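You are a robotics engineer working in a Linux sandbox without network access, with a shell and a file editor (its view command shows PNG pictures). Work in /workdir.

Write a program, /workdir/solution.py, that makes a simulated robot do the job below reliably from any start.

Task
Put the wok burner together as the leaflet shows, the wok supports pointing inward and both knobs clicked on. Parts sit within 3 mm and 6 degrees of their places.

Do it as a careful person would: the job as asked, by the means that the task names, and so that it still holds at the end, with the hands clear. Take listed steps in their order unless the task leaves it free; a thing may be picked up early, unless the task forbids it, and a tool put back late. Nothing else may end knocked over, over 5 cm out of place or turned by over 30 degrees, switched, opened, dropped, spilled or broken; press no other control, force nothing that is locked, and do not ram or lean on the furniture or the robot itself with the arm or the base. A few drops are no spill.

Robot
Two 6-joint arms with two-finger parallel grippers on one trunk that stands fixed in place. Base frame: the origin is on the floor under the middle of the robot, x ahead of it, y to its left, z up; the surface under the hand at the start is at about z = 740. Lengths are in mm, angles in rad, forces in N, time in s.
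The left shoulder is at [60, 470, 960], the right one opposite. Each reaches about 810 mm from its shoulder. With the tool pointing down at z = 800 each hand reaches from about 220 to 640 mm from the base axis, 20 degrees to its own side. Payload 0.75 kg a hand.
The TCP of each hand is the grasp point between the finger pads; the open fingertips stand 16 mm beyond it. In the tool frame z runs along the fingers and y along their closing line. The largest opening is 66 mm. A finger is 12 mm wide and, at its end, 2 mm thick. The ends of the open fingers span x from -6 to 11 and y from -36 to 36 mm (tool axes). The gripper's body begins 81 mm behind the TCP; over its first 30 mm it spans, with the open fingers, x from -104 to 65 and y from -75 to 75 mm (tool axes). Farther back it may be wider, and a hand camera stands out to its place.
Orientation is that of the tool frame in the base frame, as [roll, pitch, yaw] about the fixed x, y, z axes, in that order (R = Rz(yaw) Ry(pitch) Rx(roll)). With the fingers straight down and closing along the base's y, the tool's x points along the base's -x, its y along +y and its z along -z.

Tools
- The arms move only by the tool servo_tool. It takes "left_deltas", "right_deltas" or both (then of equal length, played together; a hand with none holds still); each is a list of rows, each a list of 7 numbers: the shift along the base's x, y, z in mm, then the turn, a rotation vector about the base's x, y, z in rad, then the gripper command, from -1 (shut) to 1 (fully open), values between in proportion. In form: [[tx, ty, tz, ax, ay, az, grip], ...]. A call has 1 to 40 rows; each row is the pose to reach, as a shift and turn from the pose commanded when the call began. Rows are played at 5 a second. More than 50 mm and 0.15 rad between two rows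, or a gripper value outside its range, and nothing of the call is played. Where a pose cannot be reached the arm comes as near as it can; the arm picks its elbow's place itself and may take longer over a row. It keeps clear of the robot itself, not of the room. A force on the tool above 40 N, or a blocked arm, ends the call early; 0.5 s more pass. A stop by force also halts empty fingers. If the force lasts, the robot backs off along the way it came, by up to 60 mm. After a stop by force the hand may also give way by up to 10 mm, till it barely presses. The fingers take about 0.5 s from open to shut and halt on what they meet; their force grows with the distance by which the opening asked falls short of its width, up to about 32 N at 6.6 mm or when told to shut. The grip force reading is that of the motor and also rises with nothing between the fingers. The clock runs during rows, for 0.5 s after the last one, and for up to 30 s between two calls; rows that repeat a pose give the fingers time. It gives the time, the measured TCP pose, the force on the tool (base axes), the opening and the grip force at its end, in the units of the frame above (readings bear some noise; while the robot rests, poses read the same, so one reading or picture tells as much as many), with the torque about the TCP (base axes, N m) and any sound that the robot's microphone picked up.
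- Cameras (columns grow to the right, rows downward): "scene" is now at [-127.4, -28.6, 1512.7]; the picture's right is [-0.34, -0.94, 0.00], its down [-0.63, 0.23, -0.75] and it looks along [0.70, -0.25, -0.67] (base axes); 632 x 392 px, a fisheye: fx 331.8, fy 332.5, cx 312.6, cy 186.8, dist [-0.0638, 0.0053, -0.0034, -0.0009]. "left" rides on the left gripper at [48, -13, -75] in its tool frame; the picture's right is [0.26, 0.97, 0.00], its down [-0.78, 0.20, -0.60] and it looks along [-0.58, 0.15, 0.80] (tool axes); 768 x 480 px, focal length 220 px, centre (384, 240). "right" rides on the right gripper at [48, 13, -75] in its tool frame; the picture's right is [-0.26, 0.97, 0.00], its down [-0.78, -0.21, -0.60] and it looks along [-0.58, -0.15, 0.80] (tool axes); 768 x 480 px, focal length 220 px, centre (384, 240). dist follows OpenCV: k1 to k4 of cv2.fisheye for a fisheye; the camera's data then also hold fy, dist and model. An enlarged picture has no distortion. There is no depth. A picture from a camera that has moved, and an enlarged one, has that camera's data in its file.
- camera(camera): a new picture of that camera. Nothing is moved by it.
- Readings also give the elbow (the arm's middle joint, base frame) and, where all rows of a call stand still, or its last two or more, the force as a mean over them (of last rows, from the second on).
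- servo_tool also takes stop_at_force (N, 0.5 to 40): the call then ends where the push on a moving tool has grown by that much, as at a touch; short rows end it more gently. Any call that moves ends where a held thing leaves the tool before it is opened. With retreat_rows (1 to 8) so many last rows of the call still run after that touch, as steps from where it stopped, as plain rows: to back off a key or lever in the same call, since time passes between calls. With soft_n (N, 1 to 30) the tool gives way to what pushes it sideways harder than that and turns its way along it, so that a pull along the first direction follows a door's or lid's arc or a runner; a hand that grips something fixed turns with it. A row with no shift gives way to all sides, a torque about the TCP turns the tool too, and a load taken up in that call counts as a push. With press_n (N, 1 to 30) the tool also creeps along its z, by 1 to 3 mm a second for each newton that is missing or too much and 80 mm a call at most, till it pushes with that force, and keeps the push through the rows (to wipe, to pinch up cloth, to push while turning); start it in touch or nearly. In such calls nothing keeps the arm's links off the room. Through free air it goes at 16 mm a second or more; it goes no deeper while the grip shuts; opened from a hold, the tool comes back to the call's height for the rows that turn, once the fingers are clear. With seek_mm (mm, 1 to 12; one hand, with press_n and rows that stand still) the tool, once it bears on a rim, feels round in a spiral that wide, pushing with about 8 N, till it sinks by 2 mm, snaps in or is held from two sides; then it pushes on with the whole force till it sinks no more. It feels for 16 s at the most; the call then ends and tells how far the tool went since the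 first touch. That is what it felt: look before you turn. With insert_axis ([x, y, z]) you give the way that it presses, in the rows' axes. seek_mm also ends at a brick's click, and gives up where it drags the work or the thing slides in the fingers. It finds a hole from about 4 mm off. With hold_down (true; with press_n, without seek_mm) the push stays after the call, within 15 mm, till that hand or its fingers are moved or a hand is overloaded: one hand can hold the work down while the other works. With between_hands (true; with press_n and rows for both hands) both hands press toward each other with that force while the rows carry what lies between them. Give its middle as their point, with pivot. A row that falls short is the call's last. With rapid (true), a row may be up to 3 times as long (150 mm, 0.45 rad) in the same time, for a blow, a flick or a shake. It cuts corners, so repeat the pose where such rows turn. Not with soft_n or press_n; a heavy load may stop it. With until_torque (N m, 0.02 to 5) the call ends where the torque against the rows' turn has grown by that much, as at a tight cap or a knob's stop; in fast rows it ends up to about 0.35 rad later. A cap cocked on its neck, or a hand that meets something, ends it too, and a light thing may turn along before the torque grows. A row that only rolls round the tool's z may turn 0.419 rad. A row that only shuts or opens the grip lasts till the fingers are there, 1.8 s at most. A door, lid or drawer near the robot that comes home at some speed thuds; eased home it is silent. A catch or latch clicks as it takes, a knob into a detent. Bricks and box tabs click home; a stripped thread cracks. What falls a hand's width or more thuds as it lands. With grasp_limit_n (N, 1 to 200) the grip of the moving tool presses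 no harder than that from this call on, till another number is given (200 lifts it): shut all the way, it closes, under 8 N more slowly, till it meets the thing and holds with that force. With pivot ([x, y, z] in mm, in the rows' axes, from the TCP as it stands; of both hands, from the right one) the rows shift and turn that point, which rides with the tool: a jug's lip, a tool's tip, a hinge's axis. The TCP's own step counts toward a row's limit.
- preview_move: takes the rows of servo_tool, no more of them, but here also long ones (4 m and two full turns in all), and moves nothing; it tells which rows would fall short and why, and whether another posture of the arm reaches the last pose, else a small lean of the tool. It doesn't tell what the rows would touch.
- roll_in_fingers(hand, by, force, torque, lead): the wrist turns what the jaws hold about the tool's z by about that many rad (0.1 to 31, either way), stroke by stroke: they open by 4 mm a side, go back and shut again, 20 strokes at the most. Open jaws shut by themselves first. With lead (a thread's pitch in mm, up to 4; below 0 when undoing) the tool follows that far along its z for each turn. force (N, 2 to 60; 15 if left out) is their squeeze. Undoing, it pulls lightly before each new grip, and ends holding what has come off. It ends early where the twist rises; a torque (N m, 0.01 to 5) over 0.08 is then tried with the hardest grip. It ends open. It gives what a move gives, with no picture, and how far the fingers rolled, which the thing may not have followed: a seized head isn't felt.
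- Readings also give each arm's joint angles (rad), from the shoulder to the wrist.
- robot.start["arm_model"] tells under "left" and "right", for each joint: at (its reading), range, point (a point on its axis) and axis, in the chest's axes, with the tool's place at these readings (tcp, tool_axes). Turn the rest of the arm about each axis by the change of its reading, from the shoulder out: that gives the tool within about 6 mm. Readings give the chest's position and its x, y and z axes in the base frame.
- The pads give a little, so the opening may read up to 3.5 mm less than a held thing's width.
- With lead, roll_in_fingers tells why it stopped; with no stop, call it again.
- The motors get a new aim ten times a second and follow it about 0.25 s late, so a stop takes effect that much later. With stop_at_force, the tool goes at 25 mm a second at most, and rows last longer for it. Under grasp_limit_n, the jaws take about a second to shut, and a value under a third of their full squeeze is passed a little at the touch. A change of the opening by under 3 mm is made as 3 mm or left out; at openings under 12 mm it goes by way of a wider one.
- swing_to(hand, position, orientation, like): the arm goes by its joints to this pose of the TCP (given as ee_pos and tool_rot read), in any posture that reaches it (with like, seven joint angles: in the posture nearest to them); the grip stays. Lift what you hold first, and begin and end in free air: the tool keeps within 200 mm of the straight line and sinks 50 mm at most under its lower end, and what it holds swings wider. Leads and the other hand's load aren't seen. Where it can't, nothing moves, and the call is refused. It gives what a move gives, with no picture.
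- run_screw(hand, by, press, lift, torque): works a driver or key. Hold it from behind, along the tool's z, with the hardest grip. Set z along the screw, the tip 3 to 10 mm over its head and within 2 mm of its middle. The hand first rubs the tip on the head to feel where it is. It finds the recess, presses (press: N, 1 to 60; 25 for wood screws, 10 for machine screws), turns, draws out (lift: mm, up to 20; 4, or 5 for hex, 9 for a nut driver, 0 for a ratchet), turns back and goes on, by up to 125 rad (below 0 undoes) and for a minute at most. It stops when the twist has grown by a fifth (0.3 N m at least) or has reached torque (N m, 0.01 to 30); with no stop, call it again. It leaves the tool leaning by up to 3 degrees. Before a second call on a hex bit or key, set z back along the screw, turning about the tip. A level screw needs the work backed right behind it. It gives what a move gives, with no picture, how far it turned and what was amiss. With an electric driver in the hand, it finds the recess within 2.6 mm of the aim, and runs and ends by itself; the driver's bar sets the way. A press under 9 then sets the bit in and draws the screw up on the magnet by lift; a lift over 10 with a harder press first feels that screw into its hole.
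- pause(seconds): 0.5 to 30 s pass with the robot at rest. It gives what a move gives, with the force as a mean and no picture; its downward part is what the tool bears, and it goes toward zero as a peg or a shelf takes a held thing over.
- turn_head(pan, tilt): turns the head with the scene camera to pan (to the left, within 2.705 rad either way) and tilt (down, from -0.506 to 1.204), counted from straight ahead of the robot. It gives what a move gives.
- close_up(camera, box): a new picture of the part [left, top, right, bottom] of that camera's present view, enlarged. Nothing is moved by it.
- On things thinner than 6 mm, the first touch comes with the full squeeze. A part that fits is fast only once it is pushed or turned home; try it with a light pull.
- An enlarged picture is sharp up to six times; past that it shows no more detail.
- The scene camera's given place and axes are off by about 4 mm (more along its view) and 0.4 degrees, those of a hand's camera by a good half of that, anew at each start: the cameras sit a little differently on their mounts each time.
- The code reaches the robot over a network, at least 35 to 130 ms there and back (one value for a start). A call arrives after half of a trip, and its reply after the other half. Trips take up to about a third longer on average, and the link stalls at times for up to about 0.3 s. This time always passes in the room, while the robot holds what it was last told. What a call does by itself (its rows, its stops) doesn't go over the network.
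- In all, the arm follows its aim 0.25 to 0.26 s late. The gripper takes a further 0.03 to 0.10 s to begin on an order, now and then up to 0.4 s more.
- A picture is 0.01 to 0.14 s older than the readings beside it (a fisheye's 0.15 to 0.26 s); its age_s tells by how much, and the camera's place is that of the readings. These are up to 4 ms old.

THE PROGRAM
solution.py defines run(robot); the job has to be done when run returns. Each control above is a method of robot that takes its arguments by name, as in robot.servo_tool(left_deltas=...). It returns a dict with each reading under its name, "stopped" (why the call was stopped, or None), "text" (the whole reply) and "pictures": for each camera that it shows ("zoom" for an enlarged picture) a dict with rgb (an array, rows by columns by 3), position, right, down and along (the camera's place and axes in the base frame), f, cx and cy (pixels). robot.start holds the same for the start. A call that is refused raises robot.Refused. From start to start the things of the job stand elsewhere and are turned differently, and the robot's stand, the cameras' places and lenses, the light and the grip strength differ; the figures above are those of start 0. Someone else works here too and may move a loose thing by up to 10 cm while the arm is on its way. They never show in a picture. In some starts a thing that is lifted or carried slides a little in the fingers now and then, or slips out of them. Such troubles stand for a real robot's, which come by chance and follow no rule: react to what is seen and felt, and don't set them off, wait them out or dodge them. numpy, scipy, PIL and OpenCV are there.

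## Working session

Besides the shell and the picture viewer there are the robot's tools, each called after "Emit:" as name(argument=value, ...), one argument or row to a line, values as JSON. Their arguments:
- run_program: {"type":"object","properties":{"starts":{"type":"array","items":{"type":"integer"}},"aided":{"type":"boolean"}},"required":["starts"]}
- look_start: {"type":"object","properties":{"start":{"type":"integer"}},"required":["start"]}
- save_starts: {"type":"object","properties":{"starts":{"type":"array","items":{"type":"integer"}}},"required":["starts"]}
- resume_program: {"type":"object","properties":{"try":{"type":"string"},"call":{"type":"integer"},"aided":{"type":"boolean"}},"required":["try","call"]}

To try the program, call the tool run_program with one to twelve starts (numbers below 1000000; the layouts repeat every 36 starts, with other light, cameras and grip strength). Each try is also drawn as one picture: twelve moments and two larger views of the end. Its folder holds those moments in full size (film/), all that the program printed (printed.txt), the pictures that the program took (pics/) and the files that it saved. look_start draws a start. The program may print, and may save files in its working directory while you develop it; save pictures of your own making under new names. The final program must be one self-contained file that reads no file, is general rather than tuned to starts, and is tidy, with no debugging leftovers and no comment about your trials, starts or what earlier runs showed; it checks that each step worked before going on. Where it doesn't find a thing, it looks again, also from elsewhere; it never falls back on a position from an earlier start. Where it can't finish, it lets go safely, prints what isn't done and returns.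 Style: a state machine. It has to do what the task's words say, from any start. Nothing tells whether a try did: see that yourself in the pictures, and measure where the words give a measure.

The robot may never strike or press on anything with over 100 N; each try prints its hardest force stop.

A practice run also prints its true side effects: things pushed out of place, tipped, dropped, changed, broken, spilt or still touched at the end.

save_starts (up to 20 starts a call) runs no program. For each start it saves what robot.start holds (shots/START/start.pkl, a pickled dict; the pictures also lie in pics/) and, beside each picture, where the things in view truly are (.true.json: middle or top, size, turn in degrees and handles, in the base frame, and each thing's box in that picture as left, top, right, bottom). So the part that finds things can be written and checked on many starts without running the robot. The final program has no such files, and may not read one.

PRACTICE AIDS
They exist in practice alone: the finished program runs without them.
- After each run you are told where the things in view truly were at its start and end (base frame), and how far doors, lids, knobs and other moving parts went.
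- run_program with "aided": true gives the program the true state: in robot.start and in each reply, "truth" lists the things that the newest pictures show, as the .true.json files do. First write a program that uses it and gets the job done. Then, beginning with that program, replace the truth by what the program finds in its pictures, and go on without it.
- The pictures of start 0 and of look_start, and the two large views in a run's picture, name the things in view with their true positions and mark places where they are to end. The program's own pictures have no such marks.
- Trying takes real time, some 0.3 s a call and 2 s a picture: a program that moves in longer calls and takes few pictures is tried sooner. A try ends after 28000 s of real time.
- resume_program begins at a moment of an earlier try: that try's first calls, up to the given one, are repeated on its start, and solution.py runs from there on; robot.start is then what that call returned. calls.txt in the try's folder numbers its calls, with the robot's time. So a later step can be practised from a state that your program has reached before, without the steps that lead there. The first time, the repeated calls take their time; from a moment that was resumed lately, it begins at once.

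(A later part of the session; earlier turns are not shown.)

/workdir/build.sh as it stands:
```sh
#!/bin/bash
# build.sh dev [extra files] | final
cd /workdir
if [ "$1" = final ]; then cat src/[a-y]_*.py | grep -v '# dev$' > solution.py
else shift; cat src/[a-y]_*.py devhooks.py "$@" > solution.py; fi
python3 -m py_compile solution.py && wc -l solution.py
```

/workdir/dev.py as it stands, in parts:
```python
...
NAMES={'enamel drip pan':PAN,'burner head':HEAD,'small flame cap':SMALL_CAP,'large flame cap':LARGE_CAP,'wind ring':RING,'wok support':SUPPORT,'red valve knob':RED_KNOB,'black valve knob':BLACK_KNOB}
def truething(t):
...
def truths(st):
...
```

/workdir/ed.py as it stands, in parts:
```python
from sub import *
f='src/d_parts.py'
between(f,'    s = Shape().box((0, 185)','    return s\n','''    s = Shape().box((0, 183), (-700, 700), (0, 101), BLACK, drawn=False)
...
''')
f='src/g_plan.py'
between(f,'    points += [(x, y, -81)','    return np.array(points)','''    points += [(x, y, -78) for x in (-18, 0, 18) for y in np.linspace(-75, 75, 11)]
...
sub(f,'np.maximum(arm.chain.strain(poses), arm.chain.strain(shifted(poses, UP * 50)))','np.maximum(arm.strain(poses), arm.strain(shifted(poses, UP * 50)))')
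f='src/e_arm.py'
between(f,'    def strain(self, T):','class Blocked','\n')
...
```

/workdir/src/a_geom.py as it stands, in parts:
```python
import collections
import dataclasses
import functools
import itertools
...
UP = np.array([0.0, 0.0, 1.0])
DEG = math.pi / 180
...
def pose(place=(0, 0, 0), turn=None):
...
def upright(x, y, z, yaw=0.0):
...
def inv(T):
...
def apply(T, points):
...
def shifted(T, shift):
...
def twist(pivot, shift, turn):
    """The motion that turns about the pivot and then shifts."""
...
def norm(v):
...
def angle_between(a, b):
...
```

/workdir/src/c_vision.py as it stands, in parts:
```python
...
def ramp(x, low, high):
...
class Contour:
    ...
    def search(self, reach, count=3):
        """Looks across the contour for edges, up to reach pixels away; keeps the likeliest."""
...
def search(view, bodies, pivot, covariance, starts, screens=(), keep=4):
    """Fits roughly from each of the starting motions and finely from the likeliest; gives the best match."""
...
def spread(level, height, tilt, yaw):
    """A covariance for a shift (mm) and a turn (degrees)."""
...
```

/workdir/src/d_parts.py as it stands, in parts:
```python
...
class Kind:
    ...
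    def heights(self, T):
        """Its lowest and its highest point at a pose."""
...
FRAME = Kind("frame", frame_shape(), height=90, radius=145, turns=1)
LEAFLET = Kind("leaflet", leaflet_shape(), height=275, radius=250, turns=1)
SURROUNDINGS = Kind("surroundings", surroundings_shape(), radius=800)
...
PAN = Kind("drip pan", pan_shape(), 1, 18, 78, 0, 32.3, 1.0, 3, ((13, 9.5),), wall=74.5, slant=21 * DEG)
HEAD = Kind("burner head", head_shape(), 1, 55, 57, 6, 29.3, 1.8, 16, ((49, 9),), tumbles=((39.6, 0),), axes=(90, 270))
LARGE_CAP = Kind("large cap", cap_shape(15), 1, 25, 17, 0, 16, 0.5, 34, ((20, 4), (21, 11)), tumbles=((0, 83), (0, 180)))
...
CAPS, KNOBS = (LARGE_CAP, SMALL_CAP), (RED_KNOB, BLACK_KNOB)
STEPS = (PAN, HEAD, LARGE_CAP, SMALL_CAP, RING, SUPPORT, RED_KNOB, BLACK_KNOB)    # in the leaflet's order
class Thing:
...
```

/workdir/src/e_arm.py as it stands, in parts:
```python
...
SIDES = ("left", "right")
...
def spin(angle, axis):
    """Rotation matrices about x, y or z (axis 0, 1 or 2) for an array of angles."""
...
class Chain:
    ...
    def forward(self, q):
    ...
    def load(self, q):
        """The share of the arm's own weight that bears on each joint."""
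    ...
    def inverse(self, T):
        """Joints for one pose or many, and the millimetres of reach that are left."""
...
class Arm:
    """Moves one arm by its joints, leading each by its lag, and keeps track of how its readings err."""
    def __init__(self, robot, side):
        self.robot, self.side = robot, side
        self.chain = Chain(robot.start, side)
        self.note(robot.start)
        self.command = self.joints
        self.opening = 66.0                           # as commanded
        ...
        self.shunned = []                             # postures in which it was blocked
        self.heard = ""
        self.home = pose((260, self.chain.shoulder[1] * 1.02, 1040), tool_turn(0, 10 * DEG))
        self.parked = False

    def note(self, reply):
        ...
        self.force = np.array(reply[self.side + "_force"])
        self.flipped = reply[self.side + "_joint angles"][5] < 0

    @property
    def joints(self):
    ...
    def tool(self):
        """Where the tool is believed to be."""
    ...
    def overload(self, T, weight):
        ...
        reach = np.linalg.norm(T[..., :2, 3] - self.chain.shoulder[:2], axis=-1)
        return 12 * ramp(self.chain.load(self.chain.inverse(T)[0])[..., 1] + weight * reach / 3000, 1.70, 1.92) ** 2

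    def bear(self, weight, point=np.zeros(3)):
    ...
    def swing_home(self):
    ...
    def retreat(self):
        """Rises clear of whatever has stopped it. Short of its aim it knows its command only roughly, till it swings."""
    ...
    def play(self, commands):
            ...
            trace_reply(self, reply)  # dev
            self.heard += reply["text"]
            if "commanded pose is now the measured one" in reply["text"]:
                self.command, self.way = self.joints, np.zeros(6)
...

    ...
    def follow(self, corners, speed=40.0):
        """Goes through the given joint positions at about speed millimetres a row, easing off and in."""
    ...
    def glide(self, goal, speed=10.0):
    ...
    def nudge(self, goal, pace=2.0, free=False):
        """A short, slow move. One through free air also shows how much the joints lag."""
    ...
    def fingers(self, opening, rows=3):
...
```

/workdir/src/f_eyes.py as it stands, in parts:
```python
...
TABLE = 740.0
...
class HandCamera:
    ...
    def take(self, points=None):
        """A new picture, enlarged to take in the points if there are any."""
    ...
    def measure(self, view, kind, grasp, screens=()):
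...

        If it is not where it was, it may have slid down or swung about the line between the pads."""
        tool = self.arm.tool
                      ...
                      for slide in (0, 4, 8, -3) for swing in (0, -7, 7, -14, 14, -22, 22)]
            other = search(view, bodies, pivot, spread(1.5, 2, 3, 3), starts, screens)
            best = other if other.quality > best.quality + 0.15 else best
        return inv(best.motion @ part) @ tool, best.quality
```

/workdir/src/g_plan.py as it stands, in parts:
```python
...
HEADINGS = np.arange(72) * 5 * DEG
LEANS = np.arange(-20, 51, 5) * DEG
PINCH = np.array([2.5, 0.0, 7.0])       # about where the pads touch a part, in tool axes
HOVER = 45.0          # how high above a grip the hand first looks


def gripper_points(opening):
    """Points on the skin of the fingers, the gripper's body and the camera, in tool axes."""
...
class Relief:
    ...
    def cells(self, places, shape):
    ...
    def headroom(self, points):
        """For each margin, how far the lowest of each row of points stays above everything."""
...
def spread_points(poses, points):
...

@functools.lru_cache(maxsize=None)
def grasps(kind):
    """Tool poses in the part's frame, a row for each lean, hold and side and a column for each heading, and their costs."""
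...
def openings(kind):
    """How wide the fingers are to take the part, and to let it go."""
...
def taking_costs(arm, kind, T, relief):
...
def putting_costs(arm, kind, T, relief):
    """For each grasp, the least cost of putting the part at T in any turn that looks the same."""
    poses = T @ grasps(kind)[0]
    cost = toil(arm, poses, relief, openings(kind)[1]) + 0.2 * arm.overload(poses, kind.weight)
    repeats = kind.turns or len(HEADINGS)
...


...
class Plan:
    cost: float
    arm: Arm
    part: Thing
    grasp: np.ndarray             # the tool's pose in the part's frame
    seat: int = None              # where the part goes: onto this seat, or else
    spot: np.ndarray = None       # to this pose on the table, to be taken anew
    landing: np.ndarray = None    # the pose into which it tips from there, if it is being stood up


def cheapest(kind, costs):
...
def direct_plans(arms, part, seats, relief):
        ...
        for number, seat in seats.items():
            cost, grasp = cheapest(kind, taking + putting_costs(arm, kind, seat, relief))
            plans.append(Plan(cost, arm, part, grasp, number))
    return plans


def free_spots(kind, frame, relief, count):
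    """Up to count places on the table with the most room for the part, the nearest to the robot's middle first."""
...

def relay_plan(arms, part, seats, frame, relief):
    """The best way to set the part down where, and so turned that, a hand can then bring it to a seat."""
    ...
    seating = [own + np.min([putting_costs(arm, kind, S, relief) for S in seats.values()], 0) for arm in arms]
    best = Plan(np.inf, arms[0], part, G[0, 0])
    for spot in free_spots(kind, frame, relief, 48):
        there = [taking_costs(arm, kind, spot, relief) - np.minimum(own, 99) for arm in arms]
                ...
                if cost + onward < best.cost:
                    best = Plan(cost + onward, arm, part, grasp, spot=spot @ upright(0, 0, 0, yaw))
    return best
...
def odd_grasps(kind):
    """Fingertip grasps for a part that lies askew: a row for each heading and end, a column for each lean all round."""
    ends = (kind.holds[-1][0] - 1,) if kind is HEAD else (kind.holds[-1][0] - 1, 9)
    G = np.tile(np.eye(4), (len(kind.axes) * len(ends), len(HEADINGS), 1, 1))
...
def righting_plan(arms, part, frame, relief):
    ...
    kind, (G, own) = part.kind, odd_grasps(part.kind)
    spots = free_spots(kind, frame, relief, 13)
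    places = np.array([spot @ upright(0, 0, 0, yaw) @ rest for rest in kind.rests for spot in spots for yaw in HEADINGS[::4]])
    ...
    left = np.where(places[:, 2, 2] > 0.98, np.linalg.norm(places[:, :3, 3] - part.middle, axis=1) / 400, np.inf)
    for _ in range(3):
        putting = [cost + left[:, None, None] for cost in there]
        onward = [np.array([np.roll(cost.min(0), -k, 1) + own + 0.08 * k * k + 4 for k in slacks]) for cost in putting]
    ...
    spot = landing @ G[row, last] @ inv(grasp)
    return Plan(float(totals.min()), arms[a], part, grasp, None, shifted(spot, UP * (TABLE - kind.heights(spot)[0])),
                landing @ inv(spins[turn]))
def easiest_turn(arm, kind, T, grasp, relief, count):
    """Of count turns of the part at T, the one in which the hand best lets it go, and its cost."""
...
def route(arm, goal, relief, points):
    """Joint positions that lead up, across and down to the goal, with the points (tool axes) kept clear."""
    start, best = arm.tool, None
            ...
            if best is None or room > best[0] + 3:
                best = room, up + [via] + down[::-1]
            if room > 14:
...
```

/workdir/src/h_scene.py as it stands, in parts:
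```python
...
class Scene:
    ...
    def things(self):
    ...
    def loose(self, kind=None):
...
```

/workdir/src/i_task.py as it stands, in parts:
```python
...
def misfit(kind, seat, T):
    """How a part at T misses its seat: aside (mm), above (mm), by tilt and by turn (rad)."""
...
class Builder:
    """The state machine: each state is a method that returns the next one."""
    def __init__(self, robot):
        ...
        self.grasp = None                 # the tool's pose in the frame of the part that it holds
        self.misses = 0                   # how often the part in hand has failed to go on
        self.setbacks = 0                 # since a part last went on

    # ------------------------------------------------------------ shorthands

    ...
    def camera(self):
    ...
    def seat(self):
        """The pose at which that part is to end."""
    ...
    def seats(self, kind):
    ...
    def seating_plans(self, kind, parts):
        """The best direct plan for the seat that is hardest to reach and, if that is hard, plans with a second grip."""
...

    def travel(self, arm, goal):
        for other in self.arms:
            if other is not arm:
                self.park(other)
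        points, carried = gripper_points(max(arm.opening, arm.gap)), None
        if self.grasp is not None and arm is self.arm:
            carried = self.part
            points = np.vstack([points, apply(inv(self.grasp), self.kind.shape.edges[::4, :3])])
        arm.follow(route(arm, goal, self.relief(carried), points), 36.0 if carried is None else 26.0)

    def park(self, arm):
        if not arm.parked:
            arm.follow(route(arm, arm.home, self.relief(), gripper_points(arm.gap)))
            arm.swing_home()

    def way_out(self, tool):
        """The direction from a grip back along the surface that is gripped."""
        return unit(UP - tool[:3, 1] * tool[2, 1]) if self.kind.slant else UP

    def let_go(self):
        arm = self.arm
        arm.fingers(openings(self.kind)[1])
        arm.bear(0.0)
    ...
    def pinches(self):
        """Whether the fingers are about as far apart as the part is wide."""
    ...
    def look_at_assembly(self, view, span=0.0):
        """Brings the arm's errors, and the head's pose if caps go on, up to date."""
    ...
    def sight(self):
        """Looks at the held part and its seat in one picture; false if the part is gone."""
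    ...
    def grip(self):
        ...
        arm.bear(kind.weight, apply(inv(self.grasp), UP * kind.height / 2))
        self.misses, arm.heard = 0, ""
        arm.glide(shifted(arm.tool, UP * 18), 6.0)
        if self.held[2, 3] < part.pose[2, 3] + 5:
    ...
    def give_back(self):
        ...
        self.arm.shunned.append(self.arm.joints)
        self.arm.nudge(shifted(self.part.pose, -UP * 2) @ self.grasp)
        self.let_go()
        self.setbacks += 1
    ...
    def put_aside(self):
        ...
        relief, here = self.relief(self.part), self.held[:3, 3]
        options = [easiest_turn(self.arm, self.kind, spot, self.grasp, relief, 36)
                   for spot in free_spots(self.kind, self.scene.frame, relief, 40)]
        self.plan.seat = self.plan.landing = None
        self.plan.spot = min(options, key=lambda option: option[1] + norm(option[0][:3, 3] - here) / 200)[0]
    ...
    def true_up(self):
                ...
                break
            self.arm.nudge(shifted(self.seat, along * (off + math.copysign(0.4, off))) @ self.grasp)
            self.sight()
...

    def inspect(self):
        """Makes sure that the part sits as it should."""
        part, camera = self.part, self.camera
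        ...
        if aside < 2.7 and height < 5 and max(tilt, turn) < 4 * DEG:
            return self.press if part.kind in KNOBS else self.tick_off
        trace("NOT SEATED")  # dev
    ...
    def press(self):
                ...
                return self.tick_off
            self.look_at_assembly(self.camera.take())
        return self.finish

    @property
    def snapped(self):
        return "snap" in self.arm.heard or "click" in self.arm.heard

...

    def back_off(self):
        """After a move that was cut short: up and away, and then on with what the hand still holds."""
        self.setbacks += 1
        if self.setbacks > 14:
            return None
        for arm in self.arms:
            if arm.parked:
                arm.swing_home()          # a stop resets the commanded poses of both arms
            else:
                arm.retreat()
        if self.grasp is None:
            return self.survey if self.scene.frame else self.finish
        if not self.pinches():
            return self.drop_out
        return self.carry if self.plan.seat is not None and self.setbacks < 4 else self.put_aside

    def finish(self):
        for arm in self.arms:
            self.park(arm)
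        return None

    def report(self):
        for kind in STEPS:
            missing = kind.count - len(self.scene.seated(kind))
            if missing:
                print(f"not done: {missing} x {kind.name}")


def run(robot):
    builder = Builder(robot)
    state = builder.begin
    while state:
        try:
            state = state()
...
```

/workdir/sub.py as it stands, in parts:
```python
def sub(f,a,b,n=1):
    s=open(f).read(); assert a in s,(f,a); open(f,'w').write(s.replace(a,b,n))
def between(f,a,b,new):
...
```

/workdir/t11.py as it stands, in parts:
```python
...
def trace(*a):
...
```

```bash
cd /workdir && python3 - <<'E'
from sub import *
T='src/i_task.py'
sub('src/a_geom.py','import collections\n','import collections\nimport contextlib\n')
sub('src/d_parts.py','((49, 9),), tumbles','((51, 9.5),), tumbles')
sub('src/g_plan.py','ends = (kind.holds[-1][0] - 1,) if kind is HEAD else (kind.holds[-1][0] - 1, 9)','ends = (49,) if kind is HEAD else (kind.holds[-1][0] - 1, 9)')
# arm: sounds from every reply
sub('src/e_arm.py','''        self.note(robot.start)
        self.command''','''        self.heard = ""
        self.note(robot.start)
        self.command''')
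sub('src/e_arm.py','''        self.heard = ""
        self.home''','''        self.home''')
sub('src/e_arm.py','''            self.heard += reply["text"]
''','')
sub('src/e_arm.py','''        self.flipped = reply[self.side + "_joint angles"][5] < 0
''','''        self.flipped = reply[self.side + "_joint angles"][5] < 0
        self.heard += reply["text"]
''')
# spots
between('src/g_plan.py', 'def free_spots(', 'def relay_plan(', '''def free_spots(kind, frame, relief, count, margin):
    """Up to count places on the table with room for the part, the nearest to the robot's middle first."""
    front = TABLE_EDGE + (kind.wall or 16) + margin
    spots = np.array([frame.pose @ pose((x, y, 0)) for x in np.arange(front, 141, 20) for y in range(-420, 421, 20)])
    bare = cv2.distanceTransform((relief.layers[0] < TABLE + 0.5).astype(np.uint8), cv2.DIST_L2, 5) * relief.cell
    room = bare[tuple(relief.cells(spots[:, :2, 3], bare.shape).T)]
    spots = sorted(spots[room >= min(kind.radius + margin, room.max() - 10)], key=lambda T: math.hypot(T[0, 3] - 250, T[1, 3]))
    return [spots[k] for k in np.unique((np.linspace(0, 1, count) ** 3 * (len(spots) - 1)).astype(int))]


''')
sub('src/g_plan.py','free_spots(kind, frame, relief, 48)','free_spots(kind, frame, relief, 60, 10)')
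sub('src/g_plan.py','free_spots(kind, frame, relief, 13)','free_spots(kind, frame, relief, 14, 45)')
sub('src/g_plan.py','''HOVER = 45.0          # how high above a grip the hand first looks
''','''HOVER = 45.0                            # how high above a grip the hand first looks
TABLE_EDGE = -208.0                     # seen from the frame
''')
sub(T,'free_spots(self.kind, self.scene.frame, relief, 40)','free_spots(self.kind, self.scene.frame, relief, 40, 25)')
# route in two legs
sub('src/g_plan.py','"""Joint positions that lead up, across and down to the goal, with the points (tool axes) kept clear."""','"""Joint positions that lead up, and those that lead across and down to the goal, with the points (tool axes) kept clear."""')
sub('src/g_plan.py','best = room, up + [via] + down[::-1]','best = room, (up, [via] + down[::-1])')
between(T,'    def travel(','    def way_out(','''    def travel(self, arm, goal):
        for other in self.arms:
            if other is not arm:
                self.park(other)
        points = gripper_points(max(arm.opening, arm.gap))
        if self.grasp is None:
            up, across = route(arm, goal, self.relief(), points)
            arm.follow(up + across, 36.0)
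            return
        points = np.vstack([points, apply(inv(self.grasp), self.kind.shape.edges[::4, :3])])
        for leg in route(arm, goal, self.relief(self.part), points):      # a load may keep the arm from rising
            arm.follow(leg, 26.0)

    def park(self, arm):
        if not arm.parked:
            up, across = route(arm, arm.home, self.relief(), gripper_points(arm.gap))
            arm.follow(up + across)
            arm.swing_home()

''')
sub(T,'arm.fingers(openings(self.kind)[1])','arm.fingers(max(openings(self.kind)[1], arm.gap + 7))')
sub(T,'''        self.misses, arm.heard = 0, ""
''','''        self.misses = 0
        for hand in self.arms:
            hand.heard = ""
''')
sub(T,'''        self.arm.nudge(shifted(self.part.pose, -UP * 2) @ self.grasp)
''','''        self.arm.nudge(shifted(self.part.pose, -UP * 2) @ self.grasp, 4.0)
''')
sub(T,'''        for _ in range(3):
            off = along''','''        for excess in (0.4, 1.4, 2.4, 3.4):
            off = along''')
sub(T,'math.copysign(0.4, off)','math.copysign(excess, off)')
sub(T,'''    def inspect(self):
''','''    def revisit(self):
        """Brings the hand that gets there most easily over the part that has just been put on."""
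        kind, part, relief = self.kind, self.part, self.relief(self.part)
        plans = [Plan(*cheapest(kind, taking_costs(arm, kind, part.pose, relief)), arm, part, self.plan.seat) for arm in self.arms]
        self.plan = min(plans, key=lambda plan: plan.cost)
        self.arm.opening = openings(kind)[0]
        self.travel(self.arm, shifted(part.pose @ self.plan.grasp, UP * HOVER))
        self.look_at_assembly(self.camera.take(), 12)
        return self.inspect

    def inspect(self):
''')
sub('src/g_plan.py','''    arm: Arm
    part: Thing
    grasp: np.ndarray             # the tool's pose in the part's frame
''','''    grasp: np.ndarray             # the tool's pose in the part's frame
    arm: Arm
    part: Thing
''')
sub('src/g_plan.py','''            cost, grasp = cheapest(kind, taking + putting_costs(arm, kind, seat, relief))
            plans.append(Plan(cost, arm, part, grasp, number))''','''            plans.append(Plan(*cheapest(kind, taking + putting_costs(arm, kind, seat, relief)), arm, part, number))''')
sub('src/g_plan.py','Plan(np.inf, arms[0], part, G[0, 0])','Plan(np.inf, G[0, 0], arms[0], part)')
sub('src/g_plan.py','Plan(cost + onward, arm, part, grasp, spot','Plan(cost + onward, grasp, arm, part, spot')
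sub('src/g_plan.py','Plan(float(totals.min()), arms[a], part, grasp, None','Plan(float(totals.min()), grasp, arms[a], part, None')
sub(T,'''        for _ in range(3):
            arm.nudge(shifted(arm.tool, top + UP * 5''','''        for _ in range(2):
            arm.nudge(shifted(arm.tool, top + UP * 5''')
sub(T,'''            self.look_at_assembly(self.camera.take())
        return self.finish
''','''            self.look_at_assembly(self.camera.take())
        arm.shunned.append(arm.joints)
        self.setbacks += 3
        return self.revisit if self.setbacks < 8 else self.finish
''')
sub(T,'''return "snap" in self.arm.heard or "click" in self.arm.heard''','''return any(sound in arm.heard for arm in self.arms for sound in ("snap", "click"))''')
sub(T,'return self.press if part.kind in KNOBS else self.tick_off','return self.press if part.kind in KNOBS and not self.snapped else self.tick_off')
between(T,'    def back_off(','    def finish(','''    def back_off(self):
        """After a move that was cut short: up and away, and then on with what was being done."""
        self.setbacks += 1
        if self.setbacks > 15:
            return None
        for arm in self.arms:
            if arm.parked:
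                arm.swing_home()          # a stop resets the commanded poses of both arms
        holding = self.grasp is not None and self.pinches()
        if holding and self.setbacks > 10:
            return self.abandon
        if holding and norm((self.held - self.part.pose)[:2, 3]) < 20:
            return self.give_back
        for arm in self.arms:
            if not arm.parked:
                arm.retreat()
        if holding:
            return self.carry if self.plan.seat is not None and self.setbacks < 5 else self.put_aside
        if self.grasp is not None:
            return self.drop_out
        if self.plan and self.part in self.scene.loose() and self.kind.heights(self.part.pose)[0] > TABLE + 10:
            return self.revisit if self.setbacks < 10 else self.finish
        return self.survey if self.scene.frame else self.finish

    def abandon(self):
        """Sets the part down on whatever is under it."""
        drop = self.relief(self.part).headroom(apply(self.held, self.kind.shape.edges[:, :3]))[0]
        with contextlib.suppress(Blocked):
            self.arm.glide(shifted(self.arm.tool, -UP * drop), 8.0)
        self.let_go()
        return self.finish

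''')
sub('src/f_eyes.py','''            other = search(view, bodies, pivot, spread(1.5, 2, 3, 3), starts, screens)
''','''            if kind.wall:
                starts += [twist(pivot, 0, tool[:3, :3] @ turn * DEG) for turn in itertools.product((-8, -4, 4, 8), (-6, 0, 6), (0,))]
            other = search(view, bodies, pivot, spread(1.5, 2, 3, 3), starts, screens)
''')
sub('src/f_eyes.py','it may have slid down or swung about the line between the pads."""','it may have slid down, swung about the line between the pads, or sagged."""')
E
./build.sh dev
cat > t13.py <<'E'
# offline planner: whole sequence with relays; t13.py START[:dx,dy] ...
from dev import *
FR={0:(456,-95),1:(406,-145),2:(406,-145),3:(506,-45),4:(406,-45),5:(406,-95),6:(456,-95),7:(456,-95),8:(456,5),9:(506,5),10:(456,-95),11:(506,-45),12:(456,5),13:(556,-95),14:(406,-45),15:(456,-145),16:(506,-95),17:(406,-145),18:(406,-145),19:(406,-45)}
class R: pass
for a in sys.argv[1:]:
    st=int(a.split(':')[0]); to=np.array(eval(a.split(':')[1]) if ':' in a else FR[st],float); d=np.r_[to-FR[st],0]
    r=R(); r.start=pickle.load(open(f'shots/{st}/start.pkl','rb')); b=Builder(r); t0=time.time(); S=b.scene
    S.parts=[truething(t) for t in truths(st) if t['name'] in NAMES]; F=upright(*to,740)
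    for p in S.parts: p.pose=shifted(p.pose,d)
    S.frame,S.leaflet,S.room=Thing(FRAME,F),Thing(LEAFLET,F@upright(260,0,0)),Thing(SURROUNDINGS,F)
    line=[]
    for kind in STEPS:
        n=0
        while S.loose(kind) and n<3:
            t1=time.time(); pl=min(b.seating_plans(kind,S.loose(kind)),key=lambda p:p.cost); p=pl.part
            if pl.cost>4.5 or pl.seat is None: line.append('%s/%s%.0f:%.1f@%.0f,%.0f'%(kind.name.split()[-1][:4],pl.arm.side[0],angle_between(-pl.grasp[:3,2],UP)/DEG,pl.cost,*p.pose[:2,3])+('' if pl.spot is None else '>%.0f,%.0f(%.0fs)'%(*pl.spot[:2,3],time.time()-t1)))
            if not np.isfinite(pl.cost): S.parts.remove(p)
            elif pl.seat is None: p.pose=pl.spot; n+=1; b.setbacks+=.5
            else: p.pose,p.seat=b.seats(kind)[pl.seat],pl.seat; n=0; b.setbacks=0
    print(a,F[:2,3].round(),len(S.parts),' '.join(line),flush=True)
E
python3 t13.py 13 16 0 7 9 11
```

```text
2049 solution.py
13 [556. -95.] 16 head/l50:11.9@480,120 ring/l45:8.5@649,122 supp/l5:4.0@443,333>374,25(11s) supp/r45:16.8@736,-532>454,-275(4s) supp/r50:8.0@454,-275
16 [506. -95.] 16 head/l10:4.0@394,150>324,25(1s) supp/l40:12.2@748,299>384,85(4s)
0 [456. -95.] 16 head/l40:5.4@332,133 supp/r40:4.5@718,-408 supp/l30:5.4@681,249>314,85(4s)
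7 [456. -95.] 16 head/l5:3.8@331,190>274,25(2s) cap/r50:5.3@760,-344 supp/l30:6.6@674,214>354,105(3s)
9 [506.   5.] 16 supp/r40:5.4@497,-412
11 [506. -45.] 16 head/l35:4.9@441,148 supp/l50:7.4@459,413
```

```bash
cd /workdir && cat > an14.py <<'E'
from dev import *
s=pickle.load(open('shots/0/start.pkl','rb'))
class R: start=s
arms={k:Arm(R,k) for k in SIDES}
a=arms['left']; print(a.chain.upper,a.chain.fore,a.chain.hand,a.chain.crook)
D=[]
for f in glob.glob('runs/0[12]*/log.pkl'):
    try: L=pickle.load(open(f,'rb'))['moves']
    except Exception: continue
    for m in L:
        if m['way'][1]>=0 or m['aim'][1]-m['start'][1]>-0.01: continue
        a=arms[m['side']]; q=m['end']; T=a.chain.forward(q); r=norm(T[:2,3]-a.chain.shoulder[:2]); ld=a.chain.load(q)[1]; w=m['burden'][0]
        D.append((ld+w*r/3000,ld,w,r,(m['aim']-m['end'])[1]*1e3,(m['end']-m['start'])[1]*1e3,f[5:-8],m['by'][-1]))
for d in sorted(D)[::-1][:32]: print('%.2f %.2f %.1f %.0f short %.0f moved %.0f %s %s'%d)
E
python3 an14.py
```

```text
305.88201973963754 299.9896831559379 199.71622367749677 0.19585952841460058
1.96 1.58 1.8 649 short -42 moved -1 018_start5 grip
1.92 1.54 1.8 639 short -43 moved -2 018_start10 grip
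1.90 1.57 1.5 672 short -7 moved -5 019_start1 run
1.90 1.56 1.5 671 short -4 moved -8 019_start1 run
1.90 1.56 1.5 670 short -4 moved -7 019_start1 run
1.89 1.56 1.5 668 short -9 moved -5 019_start1 lower
1.89 1.56 1.5 669 short -6 moved -7 019_start1 run
1.82 1.45 1.8 621 short -8 moved -25 020_start6 grip
1.82 1.45 1.8 620 short -9 moved -15 020_start6 grip
1.78 1.41 1.8 609 short -6 moved -27 020_start17 grip
1.77 1.41 1.8 608 short -7 moved -17 020_start17 grip
1.75 1.39 1.8 600 short -6 moved -28 019_start2 grip
1.74 1.40 1.8 563 short -6 moved -41 018_start1 grip
1.74 1.38 1.8 598 short -6 moved -18 019_start2 grip
1.73 1.43 1.5 608 short -3 moved -49 018_start3 grip
1.72 1.60 0.5 708 short -5 moved -34 020_start7 grip
1.72 1.56 0.7 660 short -6 moved -28 020_start0 grip
1.72 1.42 1.5 587 short -6 moved -5 012_start9 run
1.72 1.60 0.5 707 short 2 moved -31 020_start7 grip
1.71 1.56 0.7 659 short -8 moved -16 020_start0 grip
1.71 1.41 1.5 602 short -13 moved -13 019_start1 grip
1.71 1.56 0.7 642 short -10 moved -22 020_start6 grip
1.71 1.56 0.7 642 short -6 moved -17 020_start6 grip
1.71 1.41 1.5 600 short -16 moved -20 019_start1 grip
1.70 1.55 0.7 651 short -6 moved -6 020_start9 run
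1.70 1.55 0.7 653 short -4 moved -29 020_start6 grip
1.70 1.41 1.5 595 short -6 moved -27 020_start11 grip
1.70 1.40 1.5 601 short -6 moved -29 020_start0 grip
1.70 1.55 0.7 664 short -5 moved -30 020_start7 grip
1.70 1.55 0.7 652 short -3 moved -35 020_start0 grip
1.70 1.55 0.7 652 short -2 moved -23 020_start6 grip
1.70 1.40 1.5 595 short -6 moved -19 020_start11 grip
```

```bash
cd /workdir && python3 - <<'E'
from sub import *
sub('src/e_arm.py','''        return 12 * ramp(self.chain.load(self.chain.inverse(T)[0])[..., 1] + weight * reach / 3000, 1.70, 1.92) ** 2
''','''        load = self.chain.load(self.chain.inverse(T)[0])[..., 1] + weight * reach / 3000
        return 12 * np.maximum((load - 1.72) / 0.18, 0) ** 3
''')
sub('src/g_plan.py','0.2 * arm.overload','0.25 * arm.overload')
E
python3 t13.py 13 16 6 10 17; cat > t14.py <<'E'
exec(open('t13.py').read().split("    line=[]")[0])
p=S.loose(HEAD)[0]; S.loose(PAN)[0].pose=b.seats(PAN)[0]; rel=b.relief(p)
sp=free_spots(HEAD,S.frame,rel,60,10)
for T in sp[:14]:
    print(T[:2,3],[round(float(taking_costs(a,HEAD,T,rel).min()),1) for a in b.arms])
E
python3 t14.py 13
```

```text
13 [556. -95.] 16 head/l10:26.4@480,120>454,85(2s) head/r50:23.5@454,85 ring/l35:13.3@649,122>484,105(3s) ring/r50:8.7@484,105 supp/l5:4.0@443,333>374,25(10s) supp/r45:16.4@736,-532>454,-275(5s) supp/r50:7.9@454,-275
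16 [506. -95.] 16 head/l10:3.9@394,150>324,25(3s) ring/l10:2.9@578,155>394,105(5s) supp/l40:8.4@748,299>344,65(4s)
6 [456. -95.] 16 supp/l5:4.4@295,315>294,65(4s)
10 [456. -95.] 15 head/l10:5.4@355,107>314,85(2s) supp/l5:4.6@511,288>294,105(5s)
17 [ 406. -145.] 16 supp/l5:4.0@453,324>324,55(5s)
[454.  85.] [0.9, 22.7]
[454. 105.] [0.9, 37.5]
[454. 125.] [0.9, 59.5]
[474.  85.] [0.9, 33.0]
[474. 105.] [0.9, 52.2]
[454. 145.] [0.9, 91.4]
[474. 125.] [0.9, 79.2]
[374. 225.] [0.9, inf]
[494.  85.] [1.0, 51.9]
[494. 105.] [0.9, 71.9]
[374. 245.] [0.9, inf]
[494. 145.] [0.9, inf]
[374. 265.] [0.9, inf]
[394. 265.] [0.9, inf]
```

```bash
cd /workdir && python3 - <<'E'
from sub import *
between('src/g_plan.py', 'def free_spots(', '@functools.lru_cache(maxsize=None)\ndef odd_grasps', '''def free_spots(frame, relief, room, inset):
    """Places on the table with so much room round them and so far from its edge, the nearest to the robot's middle first."""
    spots = np.array([frame.pose @ pose((x, y, 0)) for x in np.arange(TABLE_EDGE + inset, 141, 20) for y in range(-420, 421, 20)])
    bare = cv2.distanceTransform((relief.layers[0] < TABLE + 0.5).astype(np.uint8), cv2.DIST_L2, 5) * relief.cell
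    rooms = bare[tuple(relief.cells(spots[:, :2, 3], bare.shape).T)]
    return sorted(spots[rooms >= min(room, rooms.max() - 10)], key=lambda T: math.hypot(T[0, 3] - 250, T[1, 3]))


def some_of(items, count):
    """Up to count of the items: most of the first ones, and few of the last."""
    return [items[k] for k in np.unique((np.linspace(0, 1, count) ** 3 * len(items)).astype(int)) if k < len(items)]


def crowding(kind, spot, relief):
    """For each heading of a part at a spot, the cost of its standing near other things."""
    poses = np.tile(spot, (len(HEADINGS), 1, 1))
    poses[:, :3, :3] = spot[:3, :3] @ spin(HEADINGS, 2)
    _, near, wide = relief.headroom(spread_points(poses, kind.shape.edges[::3, :3]))
    return np.where(near > -1, 2.0 * (wide < -1), np.inf)


def relay_plan(arms, part, seats, frame, relief):
    """The best way to set the part down where, and so turned that, a hand can then bring it to a seat."""
    kind, (G, own) = part.kind, grasps(part.kind)
    taking = [taking_costs(arm, kind, part.pose, relief) for arm in arms]
    seating = [own + np.min([putting_costs(arm, kind, S, relief) for S in seats.values()], 0) for arm in arms]
    best, foot = Plan(np.inf, G[0, 0], arms[0], part), kind.wall or 16
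    spots = [(spot, crowding(kind, spot, relief)) for spot in free_spots(frame, relief, foot + 12, min(foot + 12, 60))]
    for spot, crowded in some_of([pair for pair in spots if np.isfinite(pair[1]).any()], 60):
        there = [taking_costs(arm, kind, spot, relief) - np.minimum(own, 99) for arm in arms]
        for k in np.flatnonzero(np.isfinite(crowded)):
            turned = [np.roll(cost, -k, axis=1) for cost in there]
            onward = crowded[k] + min((a + b).min() for a, b in zip(turned, seating))
            for arm, a, b in zip(arms, taking, turned):
                cost, grasp = cheapest(kind, a + (b if kind.turns else b.min(1, keepdims=True)))
                if cost + onward < best.cost:
                    best = Plan(cost + onward, grasp, arm, part, spot=spot @ upright(0, 0, 0, HEADINGS[k]))
    return best


''')
sub('src/g_plan.py','free_spots(kind, frame, relief, 14, 45)','some_of(free_spots(frame, relief, kind.radius + 40, 70), 16)')
sub('src/i_task.py','''        options = [easiest_turn(self.arm, self.kind, spot, self.grasp, relief, 36)
                   for spot in free_spots(self.kind, self.scene.frame, relief, 40, 25)]
''','''        spots = free_spots(self.scene.frame, relief, self.kind.radius + 20, self.kind.wall + 40)
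        options = [easiest_turn(self.arm, self.kind, spot, self.grasp, relief, 36) for spot in some_of(spots, 60)]
''')
sub('src/g_plan.py','np.arange(-20, 51, 5)','np.arange(-20, 61, 5)')
sub('t13.py',"+('' if pl.spot is None","+'m%.2f'%metric(pl.arm,p.pose@pl.grasp,kind)+('' if pl.spot is None")
sub('t13.py',"class R: pass","class R: pass\ndef metric(a,T,kind): return a.chain.load(a.chain.inverse(T)[0])[1]+kind.weight*norm(T[:2,3]-a.chain.shoulder[:2])/3000")
E
python3 t13.py 13 16 7 11 & python3 t13.py 16:556,-95 0:556,-95 7:556,-45 9:556,5; wait
```

```text
16:556,-95 [556. -95.] 15 head/l10:4.9@444,150m1.54>376,25(5s) cap/r50:8.7@758,-254m1.71 ring/l15:3.7@628,155m1.75>408,105(3s) supp/r50:7.1@778,-428m1.78 supp/r20:inf@798,299m1.83
13 [556. -95.] 16 head/l10:4.9@480,120m1.70>376,25(5s) ring/l55:13.2@649,122m1.76 supp/l5:4.0@443,333m1.15>376,25(9s) supp/r45:15.4@736,-532m1.74>416,-235(6s) supp/r50:8.0@416,-235m1.25
16 [506. -95.] 16 head/l10:3.9@394,150m1.42>326,5(5s) ring/l10:2.3@578,155m1.73>358,105(5s) supp/l40:8.3@748,299m1.79>366,25(4s)
0:556,-95 [556. -95.] 14 head/l10:6.6@432,133m1.55>376,65(4s) ring/l10:3.5@612,157m1.74>408,105(5s) supp/r20:inf@781,249m1.88 supp/r20:inf@818,-408m1.76
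7 [456. -95.] 16 head/l5:3.8@331,190m1.21>276,5(4s) cap/r45:5.0@760,-344m1.74 supp/l30:6.6@674,214m1.73>336,85(4s)
7:556,-45 [556. -45.] 14 head/l10:7.6@431,240m1.33>376,35(3s) head/r35:4.7@376,35m1.76 cap/r20:inf@860,-294m1.76 supp/r40:11.4@748,-490m1.75>416,-185(7s) supp/r40:5.4@416,-185m1.36 supp/r20:inf@774,264m1.88
11 [506. -45.] 16 head/l10:4.6@441,148m1.54>326,55(2s) supp/l55:6.9@459,413m1.41
9:556,5 [556.   5.] 14 head/l40:9.1@441,204m1.64 cap/r5:3.0@381,-212m1.10>396,-95(4s) supp/r20:inf@443,329m1.78 supp/r20:inf@658,-448m1.66
```

```bash
cd /workdir && cat > exp5.py <<'E'
# knob insertion experiment
_ST = int(os.getcwd().rsplit('start', 1)[1].split('_')[0].split('/')[0]) if 'start' in os.getcwd() else -1
if _ST != 13:
    STEPS = KNOBS
    _lower = Builder.lower; _n = collections.Counter(); _rng = np.random.default_rng(_ST)
    def lower(self):
        arm, kind, seat = self.arm, self.kind, self.seat
        _n[kind] += 1
        if _n[kind] > 10:
            return _lower(self)
        off = np.r_[_rng.normal(0, 0.7, 2), 0]
        out = []
        for aim in (8, 3, -3, -9, -15):
            arm.nudge(seat @ pose(off + UP * aim) @ self.grasp)
            p = (inv(seat) @ self.held)[:3, 3]
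            out.append('%.1f,%.1f,%.1f' % tuple(p))
            if p[2] < 8.5: break
        self.sight()
        aside, height, tilt, _ = misfit(kind, self.seat, self.held)
        trace("TRIAL", *out, "| seen", (inv(seat) @ self.held)[:3, 3], "tilt %.1f" % (tilt / DEG), "F %.0f" % arm.force[2], arm.heard.count('snap'))
        arm.glide(shifted(arm.tool, UP * (kind.entry + 12 - height)), 4.0)
        return self.line_up if self.pinches() else self.drop_out
    Builder.lower = lower
E
./build.sh dev exp5.py
```

```text
2085 solution.py
```

Emit:
run_program(
  starts=[13,9,1,5],
  aided=true,
)

```text
start 13: the program ran to its end; ended at 957 s after 633 calls; force stops 0; side effects: none; picture: runs/021_start13/film.png
truly, at the start (base frame, mm): enamel drip pan middle [641.0, -319.0, 749.0], turned -104.0 degrees; burner head middle [480.0, 120.0, 767.0], turned -81.0 degrees; small flame cap middle [496.0, -307.0, 752.0], turned 115.0 degrees; small flame cap middle [422.0, -411.0, 752.0], turned 37.0 degrees; small flame cap middle [482.0, -550.0, 752.0], turned -163.0 degrees; small flame cap middle [530.0, -455.0, 752.0], turned -141.0 degrees; small flame cap middle [406.0, -339.0, 752.0], turned -67.0 degrees; small flame cap middle [389.0, -530.0, 752.0], turned 156.0 degrees; large flame cap middle [417.0, -273.0, 752.0], turned 90.0 degrees; wind ring middle [649.0, 122.0, 770.0], turned -176.0 degrees; wok support middle [606.0, -496.0, 757.0], turned -26.0 degrees; wok support middle [735.0, -556.0, 757.0], turned 88.0 degrees; wok support middle [452.0, 356.0, 757.0], turned -111.0 degrees; wok support middle [367.0, 114.0, 757.0], turned 96.0 degrees; red valve knob middle [590.0, 363.0, 751.0], turned -31.0 degrees; black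 valve knob middle [475.0, 235.0, 751.0], turned -102.0 degrees
truly, at the end (base frame, mm): enamel drip pan middle [556.0, -94.0, 773.0], turned -72.0 degrees; burner head middle [556.0, -96.0, 794.0], turned -149.0 degrees; small flame cap middle [596.0, -118.0, 818.0], turned 41.0 degrees; small flame cap middle [557.0, -142.0, 818.0], turned 22.0 degrees; small flame cap middle [554.0, -50.0, 818.0], turned -158.0 degrees; small flame cap middle [595.0, -72.0, 818.0], turned -161.0 degrees; small flame cap middle [515.0, -73.0, 818.0], turned -127.0 degrees; small flame cap middle [517.0, -120.0, 818.0], turned 142.0 degrees; large flame cap middle [556.0, -96.0, 818.0], turned 41.0 degrees; wind ring middle [557.0, -95.0, 794.0], turned 170.0 degrees; wok support middle [629.0, -168.0, 827.0], turned -45.0 degrees; wok support middle [629.0, -22.0, 827.0], turned 45.0 degrees; wok support middle [483.0, -168.0, 827.0], turned -135.0 degrees; wok support middle [483.0, -22.0, 827.0], turned 135.0 degrees; red valve knob middle [432.0, -61.0, 782.0], turned -26.0 degrees; black valve knob middle [432.0, -129.0, 782.0], turned -43.0 degrees

start 9: the program ran to its end; ended at 166 s after 94 calls; force stops 0; side effects: none; picture: runs/021_start9/film.png
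truly, at the start (base frame, mm): enamel drip pan middle [632.0, -242.0, 749.0], turned -100.0 degrees; burner head middle [391.0, 204.0, 767.0], turned -80.0 degrees; small flame cap middle [507.0, -362.0, 752.0], turned 5.0 degrees; small flame cap middle [447.0, -231.0, 752.0], turned 71.0 degrees; small flame cap middle [331.0, -212.0, 752.0], turned -146.0 degrees; small flame cap middle [317.0, -88.0, 752.0], turned 90.0 degrees; small flame cap middle [322.0, 86.0, 752.0], turned -176.0 degrees; small flame cap middle [394.0, -234.0, 752.0], turned -111.0 degrees; large flame cap middle [390.0, -322.0, 752.0], turned -52.0 degrees; wind ring middle [586.0, 263.0, 770.0], turned -86.0 degrees; wok support middle [473.0, -418.0, 757.0], turned 15.0 degrees; wok support middle [620.0, -426.0, 757.0], turned -118.0 degrees; wok support middle [577.0, 486.0, 757.0], turned 94.0 degrees; wok support middle [369.0, 330.0, 757.0], turned -3.0 degrees; red valve knob middle [410.0, 484.0, 751.0], turned 140.0 degrees; black valve knob middle [496.0, 404.0, 751.0], turned 114.0 degrees
truly, at the end (base frame, mm): enamel drip pan middle [632.0, -242.0, 749.0], turned -100.0 degrees; burner head middle [391.0, 204.0, 767.0], turned -80.0 degrees; small flame cap middle [507.0, -362.0, 752.0], turned 5.0 degrees; small flame cap middle [447.0, -231.0, 752.0], turned 71.0 degrees; small flame cap middle [331.0, -212.0, 752.0], turned -146.0 degrees; small flame cap middle [317.0, -88.0, 752.0], turned 90.0 degrees; small flame cap middle [322.0, 86.0, 752.0], turned -176.0 degrees; small flame cap middle [394.0, -234.0, 752.0], turned -111.0 degrees; large flame cap middle [390.0, -322.0, 752.0], turned -52.0 degrees; wind ring middle [586.0, 263.0, 770.0], turned -86.0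 degrees; wok support middle [473.0, -418.0, 757.0], turned 15.0 degrees; wok support middle [620.0, -426.0, 757.0], turned -118.0 degrees; wok support middle [577.0, 486.0, 757.0], turned 94.0 degrees; wok support middle [369.0, 330.0, 757.0], turned -3.0 degrees; red valve knob middle [345.0, -99.0, 751.0], turned 123.0 degrees; black valve knob middle [496.0, 404.0, 751.0], turned 114.0 degrees
not done: 1 x red knob
not done: 1 x black knob

start 1: the program ran to its end; ended at 276 s after 143 calls; force stops 0; side effects: burner red knob on the floor; picture: runs/021_start1/film.png
truly, at the start (base frame, mm): enamel drip pan middle [569.0, -539.0, 749.0], turned 122.0 degrees; burner head middle [270.0, 51.0, 767.0], turned -80.0 degrees; small flame cap middle [233.0, -201.0, 752.0], turned -164.0 degrees; small flame cap middle [477.0, -319.0, 752.0], turned -128.0 degrees; small flame cap middle [394.0, -366.0, 752.0], turned 9.0 degrees; small flame cap middle [323.0, -452.0, 752.0], turned -103.0 degrees; small flame cap middle [227.0, -292.0, 752.0], turned 174.0 degrees; small flame cap middle [260.0, -457.0, 752.0], turned -176.0 degrees; large flame cap middle [311.0, -558.0, 752.0], turned -63.0 degrees; wind ring middle [478.0, 110.0, 770.0], turned 89.0 degrees; wok support middle [254.0, -529.0, 757.0], turned 88.0 degrees; wok support middle [302.0, -624.0, 757.0], turned -169.0 degrees; wok support middle [371.0, 261.0, 757.0], turned 9.0 degrees; wok support middle [599.0, 274.0, 757.0], turned 86.0 degrees; red valve knob middle [455.0, 314.0, 751.0], turned -139.0 degrees; black valve knob middle [224.0, -105.0, 751.0], turned -171.0 degrees
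truly, at the end (base frame, mm): enamel drip pan middle [569.0, -539.0, 749.0], turned 122.0 degrees; burner head middle [270.0, 51.0, 767.0], turned -80.0 degrees; small flame cap middle [233.0, -201.0, 752.0], turned -164.0 degrees; small flame cap middle [477.0, -319.0, 752.0], turned -128.0 degrees; small flame cap middle [394.0, -366.0, 752.0], turned 9.0 degrees; small flame cap middle [323.0, -452.0, 752.0], turned -103.0 degrees; small flame cap middle [227.0, -292.0, 752.0], turned 174.0 degrees; small flame cap middle [260.0, -457.0, 752.0], turned -176.0 degrees; large flame cap middle [311.0, -558.0, 752.0], turned -63.0 degrees; wind ring middle [478.0, 110.0, 770.0], turned 89.0 degrees; wok support middle [254.0, -529.0, 757.0], turned 88.0 degrees; wok support middle [302.0, -624.0, 757.0], turned -169.0 degrees; wok support middle [371.0, 261.0, 757.0], turned 9.0 degrees; wok support middle [599.0, 274.0, 757.0], turned 86.0 degrees; black valve knob middle [224.0, -105.0, 751.0], turned -171.0 degrees; burner frame middle [391.0, -146.0, 785.0], turned -89.0 degrees
not done: 1 x red knob
not done: 1 x black knob

start 5: the program ran to its end; ended at 225 s after 117 calls; force stops 0; side effects: none; picture: runs/021_start5/film.png
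truly, at the start (base frame, mm): enamel drip pan middle [479.0, -324.0, 749.0], turned -86.0 degrees; burner head middle [279.0, 147.0, 767.0], turned 88.0 degrees; small flame cap middle [240.0, -362.0, 752.0], turned 67.0 degrees; small flame cap middle [310.0, -479.0, 752.0], turned -134.0 degrees; small flame cap middle [282.0, -277.0, 752.0], turned -28.0 degrees; small flame cap middle [325.0, 49.0, 752.0], turned 47.0 degrees; small flame cap middle [512.0, -550.0, 752.0], turned -145.0 degrees; small flame cap middle [218.0, -174.0, 752.0], turned -127.0 degrees; large flame cap middle [387.0, -501.0, 752.0], turned -157.0 degrees; wind ring middle [496.0, 127.0, 770.0], turned -99.0 degrees; wok support middle [345.0, -398.0, 757.0], turned -79.0 degrees; wok support middle [586.0, -485.0, 757.0], turned -79.0 degrees; wok support middle [668.0, 195.0, 757.0], turned 178.0 degrees; wok support middle [479.0, 289.0, 757.0], turned 2.0 degrees; red valve knob middle [513.0, 363.0, 751.0], turned 25.0 degrees; black valve knob middle [359.0, 250.0, 751.0], turned -174.0 degrees
truly, at the end (base frame, mm): enamel drip pan middle [479.0, -324.0, 749.0], turned -86.0 degrees; burner head middle [279.0, 147.0, 767.0], turned 88.0 degrees; small flame cap middle [240.0, -362.0, 752.0], turned 67.0 degrees; small flame cap middle [310.0, -479.0, 752.0], turned -134.0 degrees; small flame cap middle [282.0, -277.0, 752.0], turned -28.0 degrees; small flame cap middle [325.0, 49.0, 752.0], turned 47.0 degrees; small flame cap middle [512.0, -550.0, 752.0], turned -145.0 degrees; small flame cap middle [218.0, -174.0, 752.0], turned -127.0 degrees; large flame cap middle [387.0, -501.0, 752.0], turned -157.0 degrees; wind ring middle [496.0, 127.0, 770.0], turned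 -99.0 degrees; wok support middle [345.0, -398.0, 757.0], turned -79.0 degrees; wok support middle [586.0, -485.0, 757.0], turned -79.0 degrees; wok support middle [668.0, 195.0, 757.0], turned 178.0 degrees; wok support middle [479.0, 289.0, 757.0], turned 2.0 degrees; red valve knob middle [237.0, 7.0, 756.0], turned -52.0 degrees; black valve knob middle [359.0, 250.0, 751.0], turned -174.0 degrees
not done: 1 x red knob
not done: 1 x black knob
```

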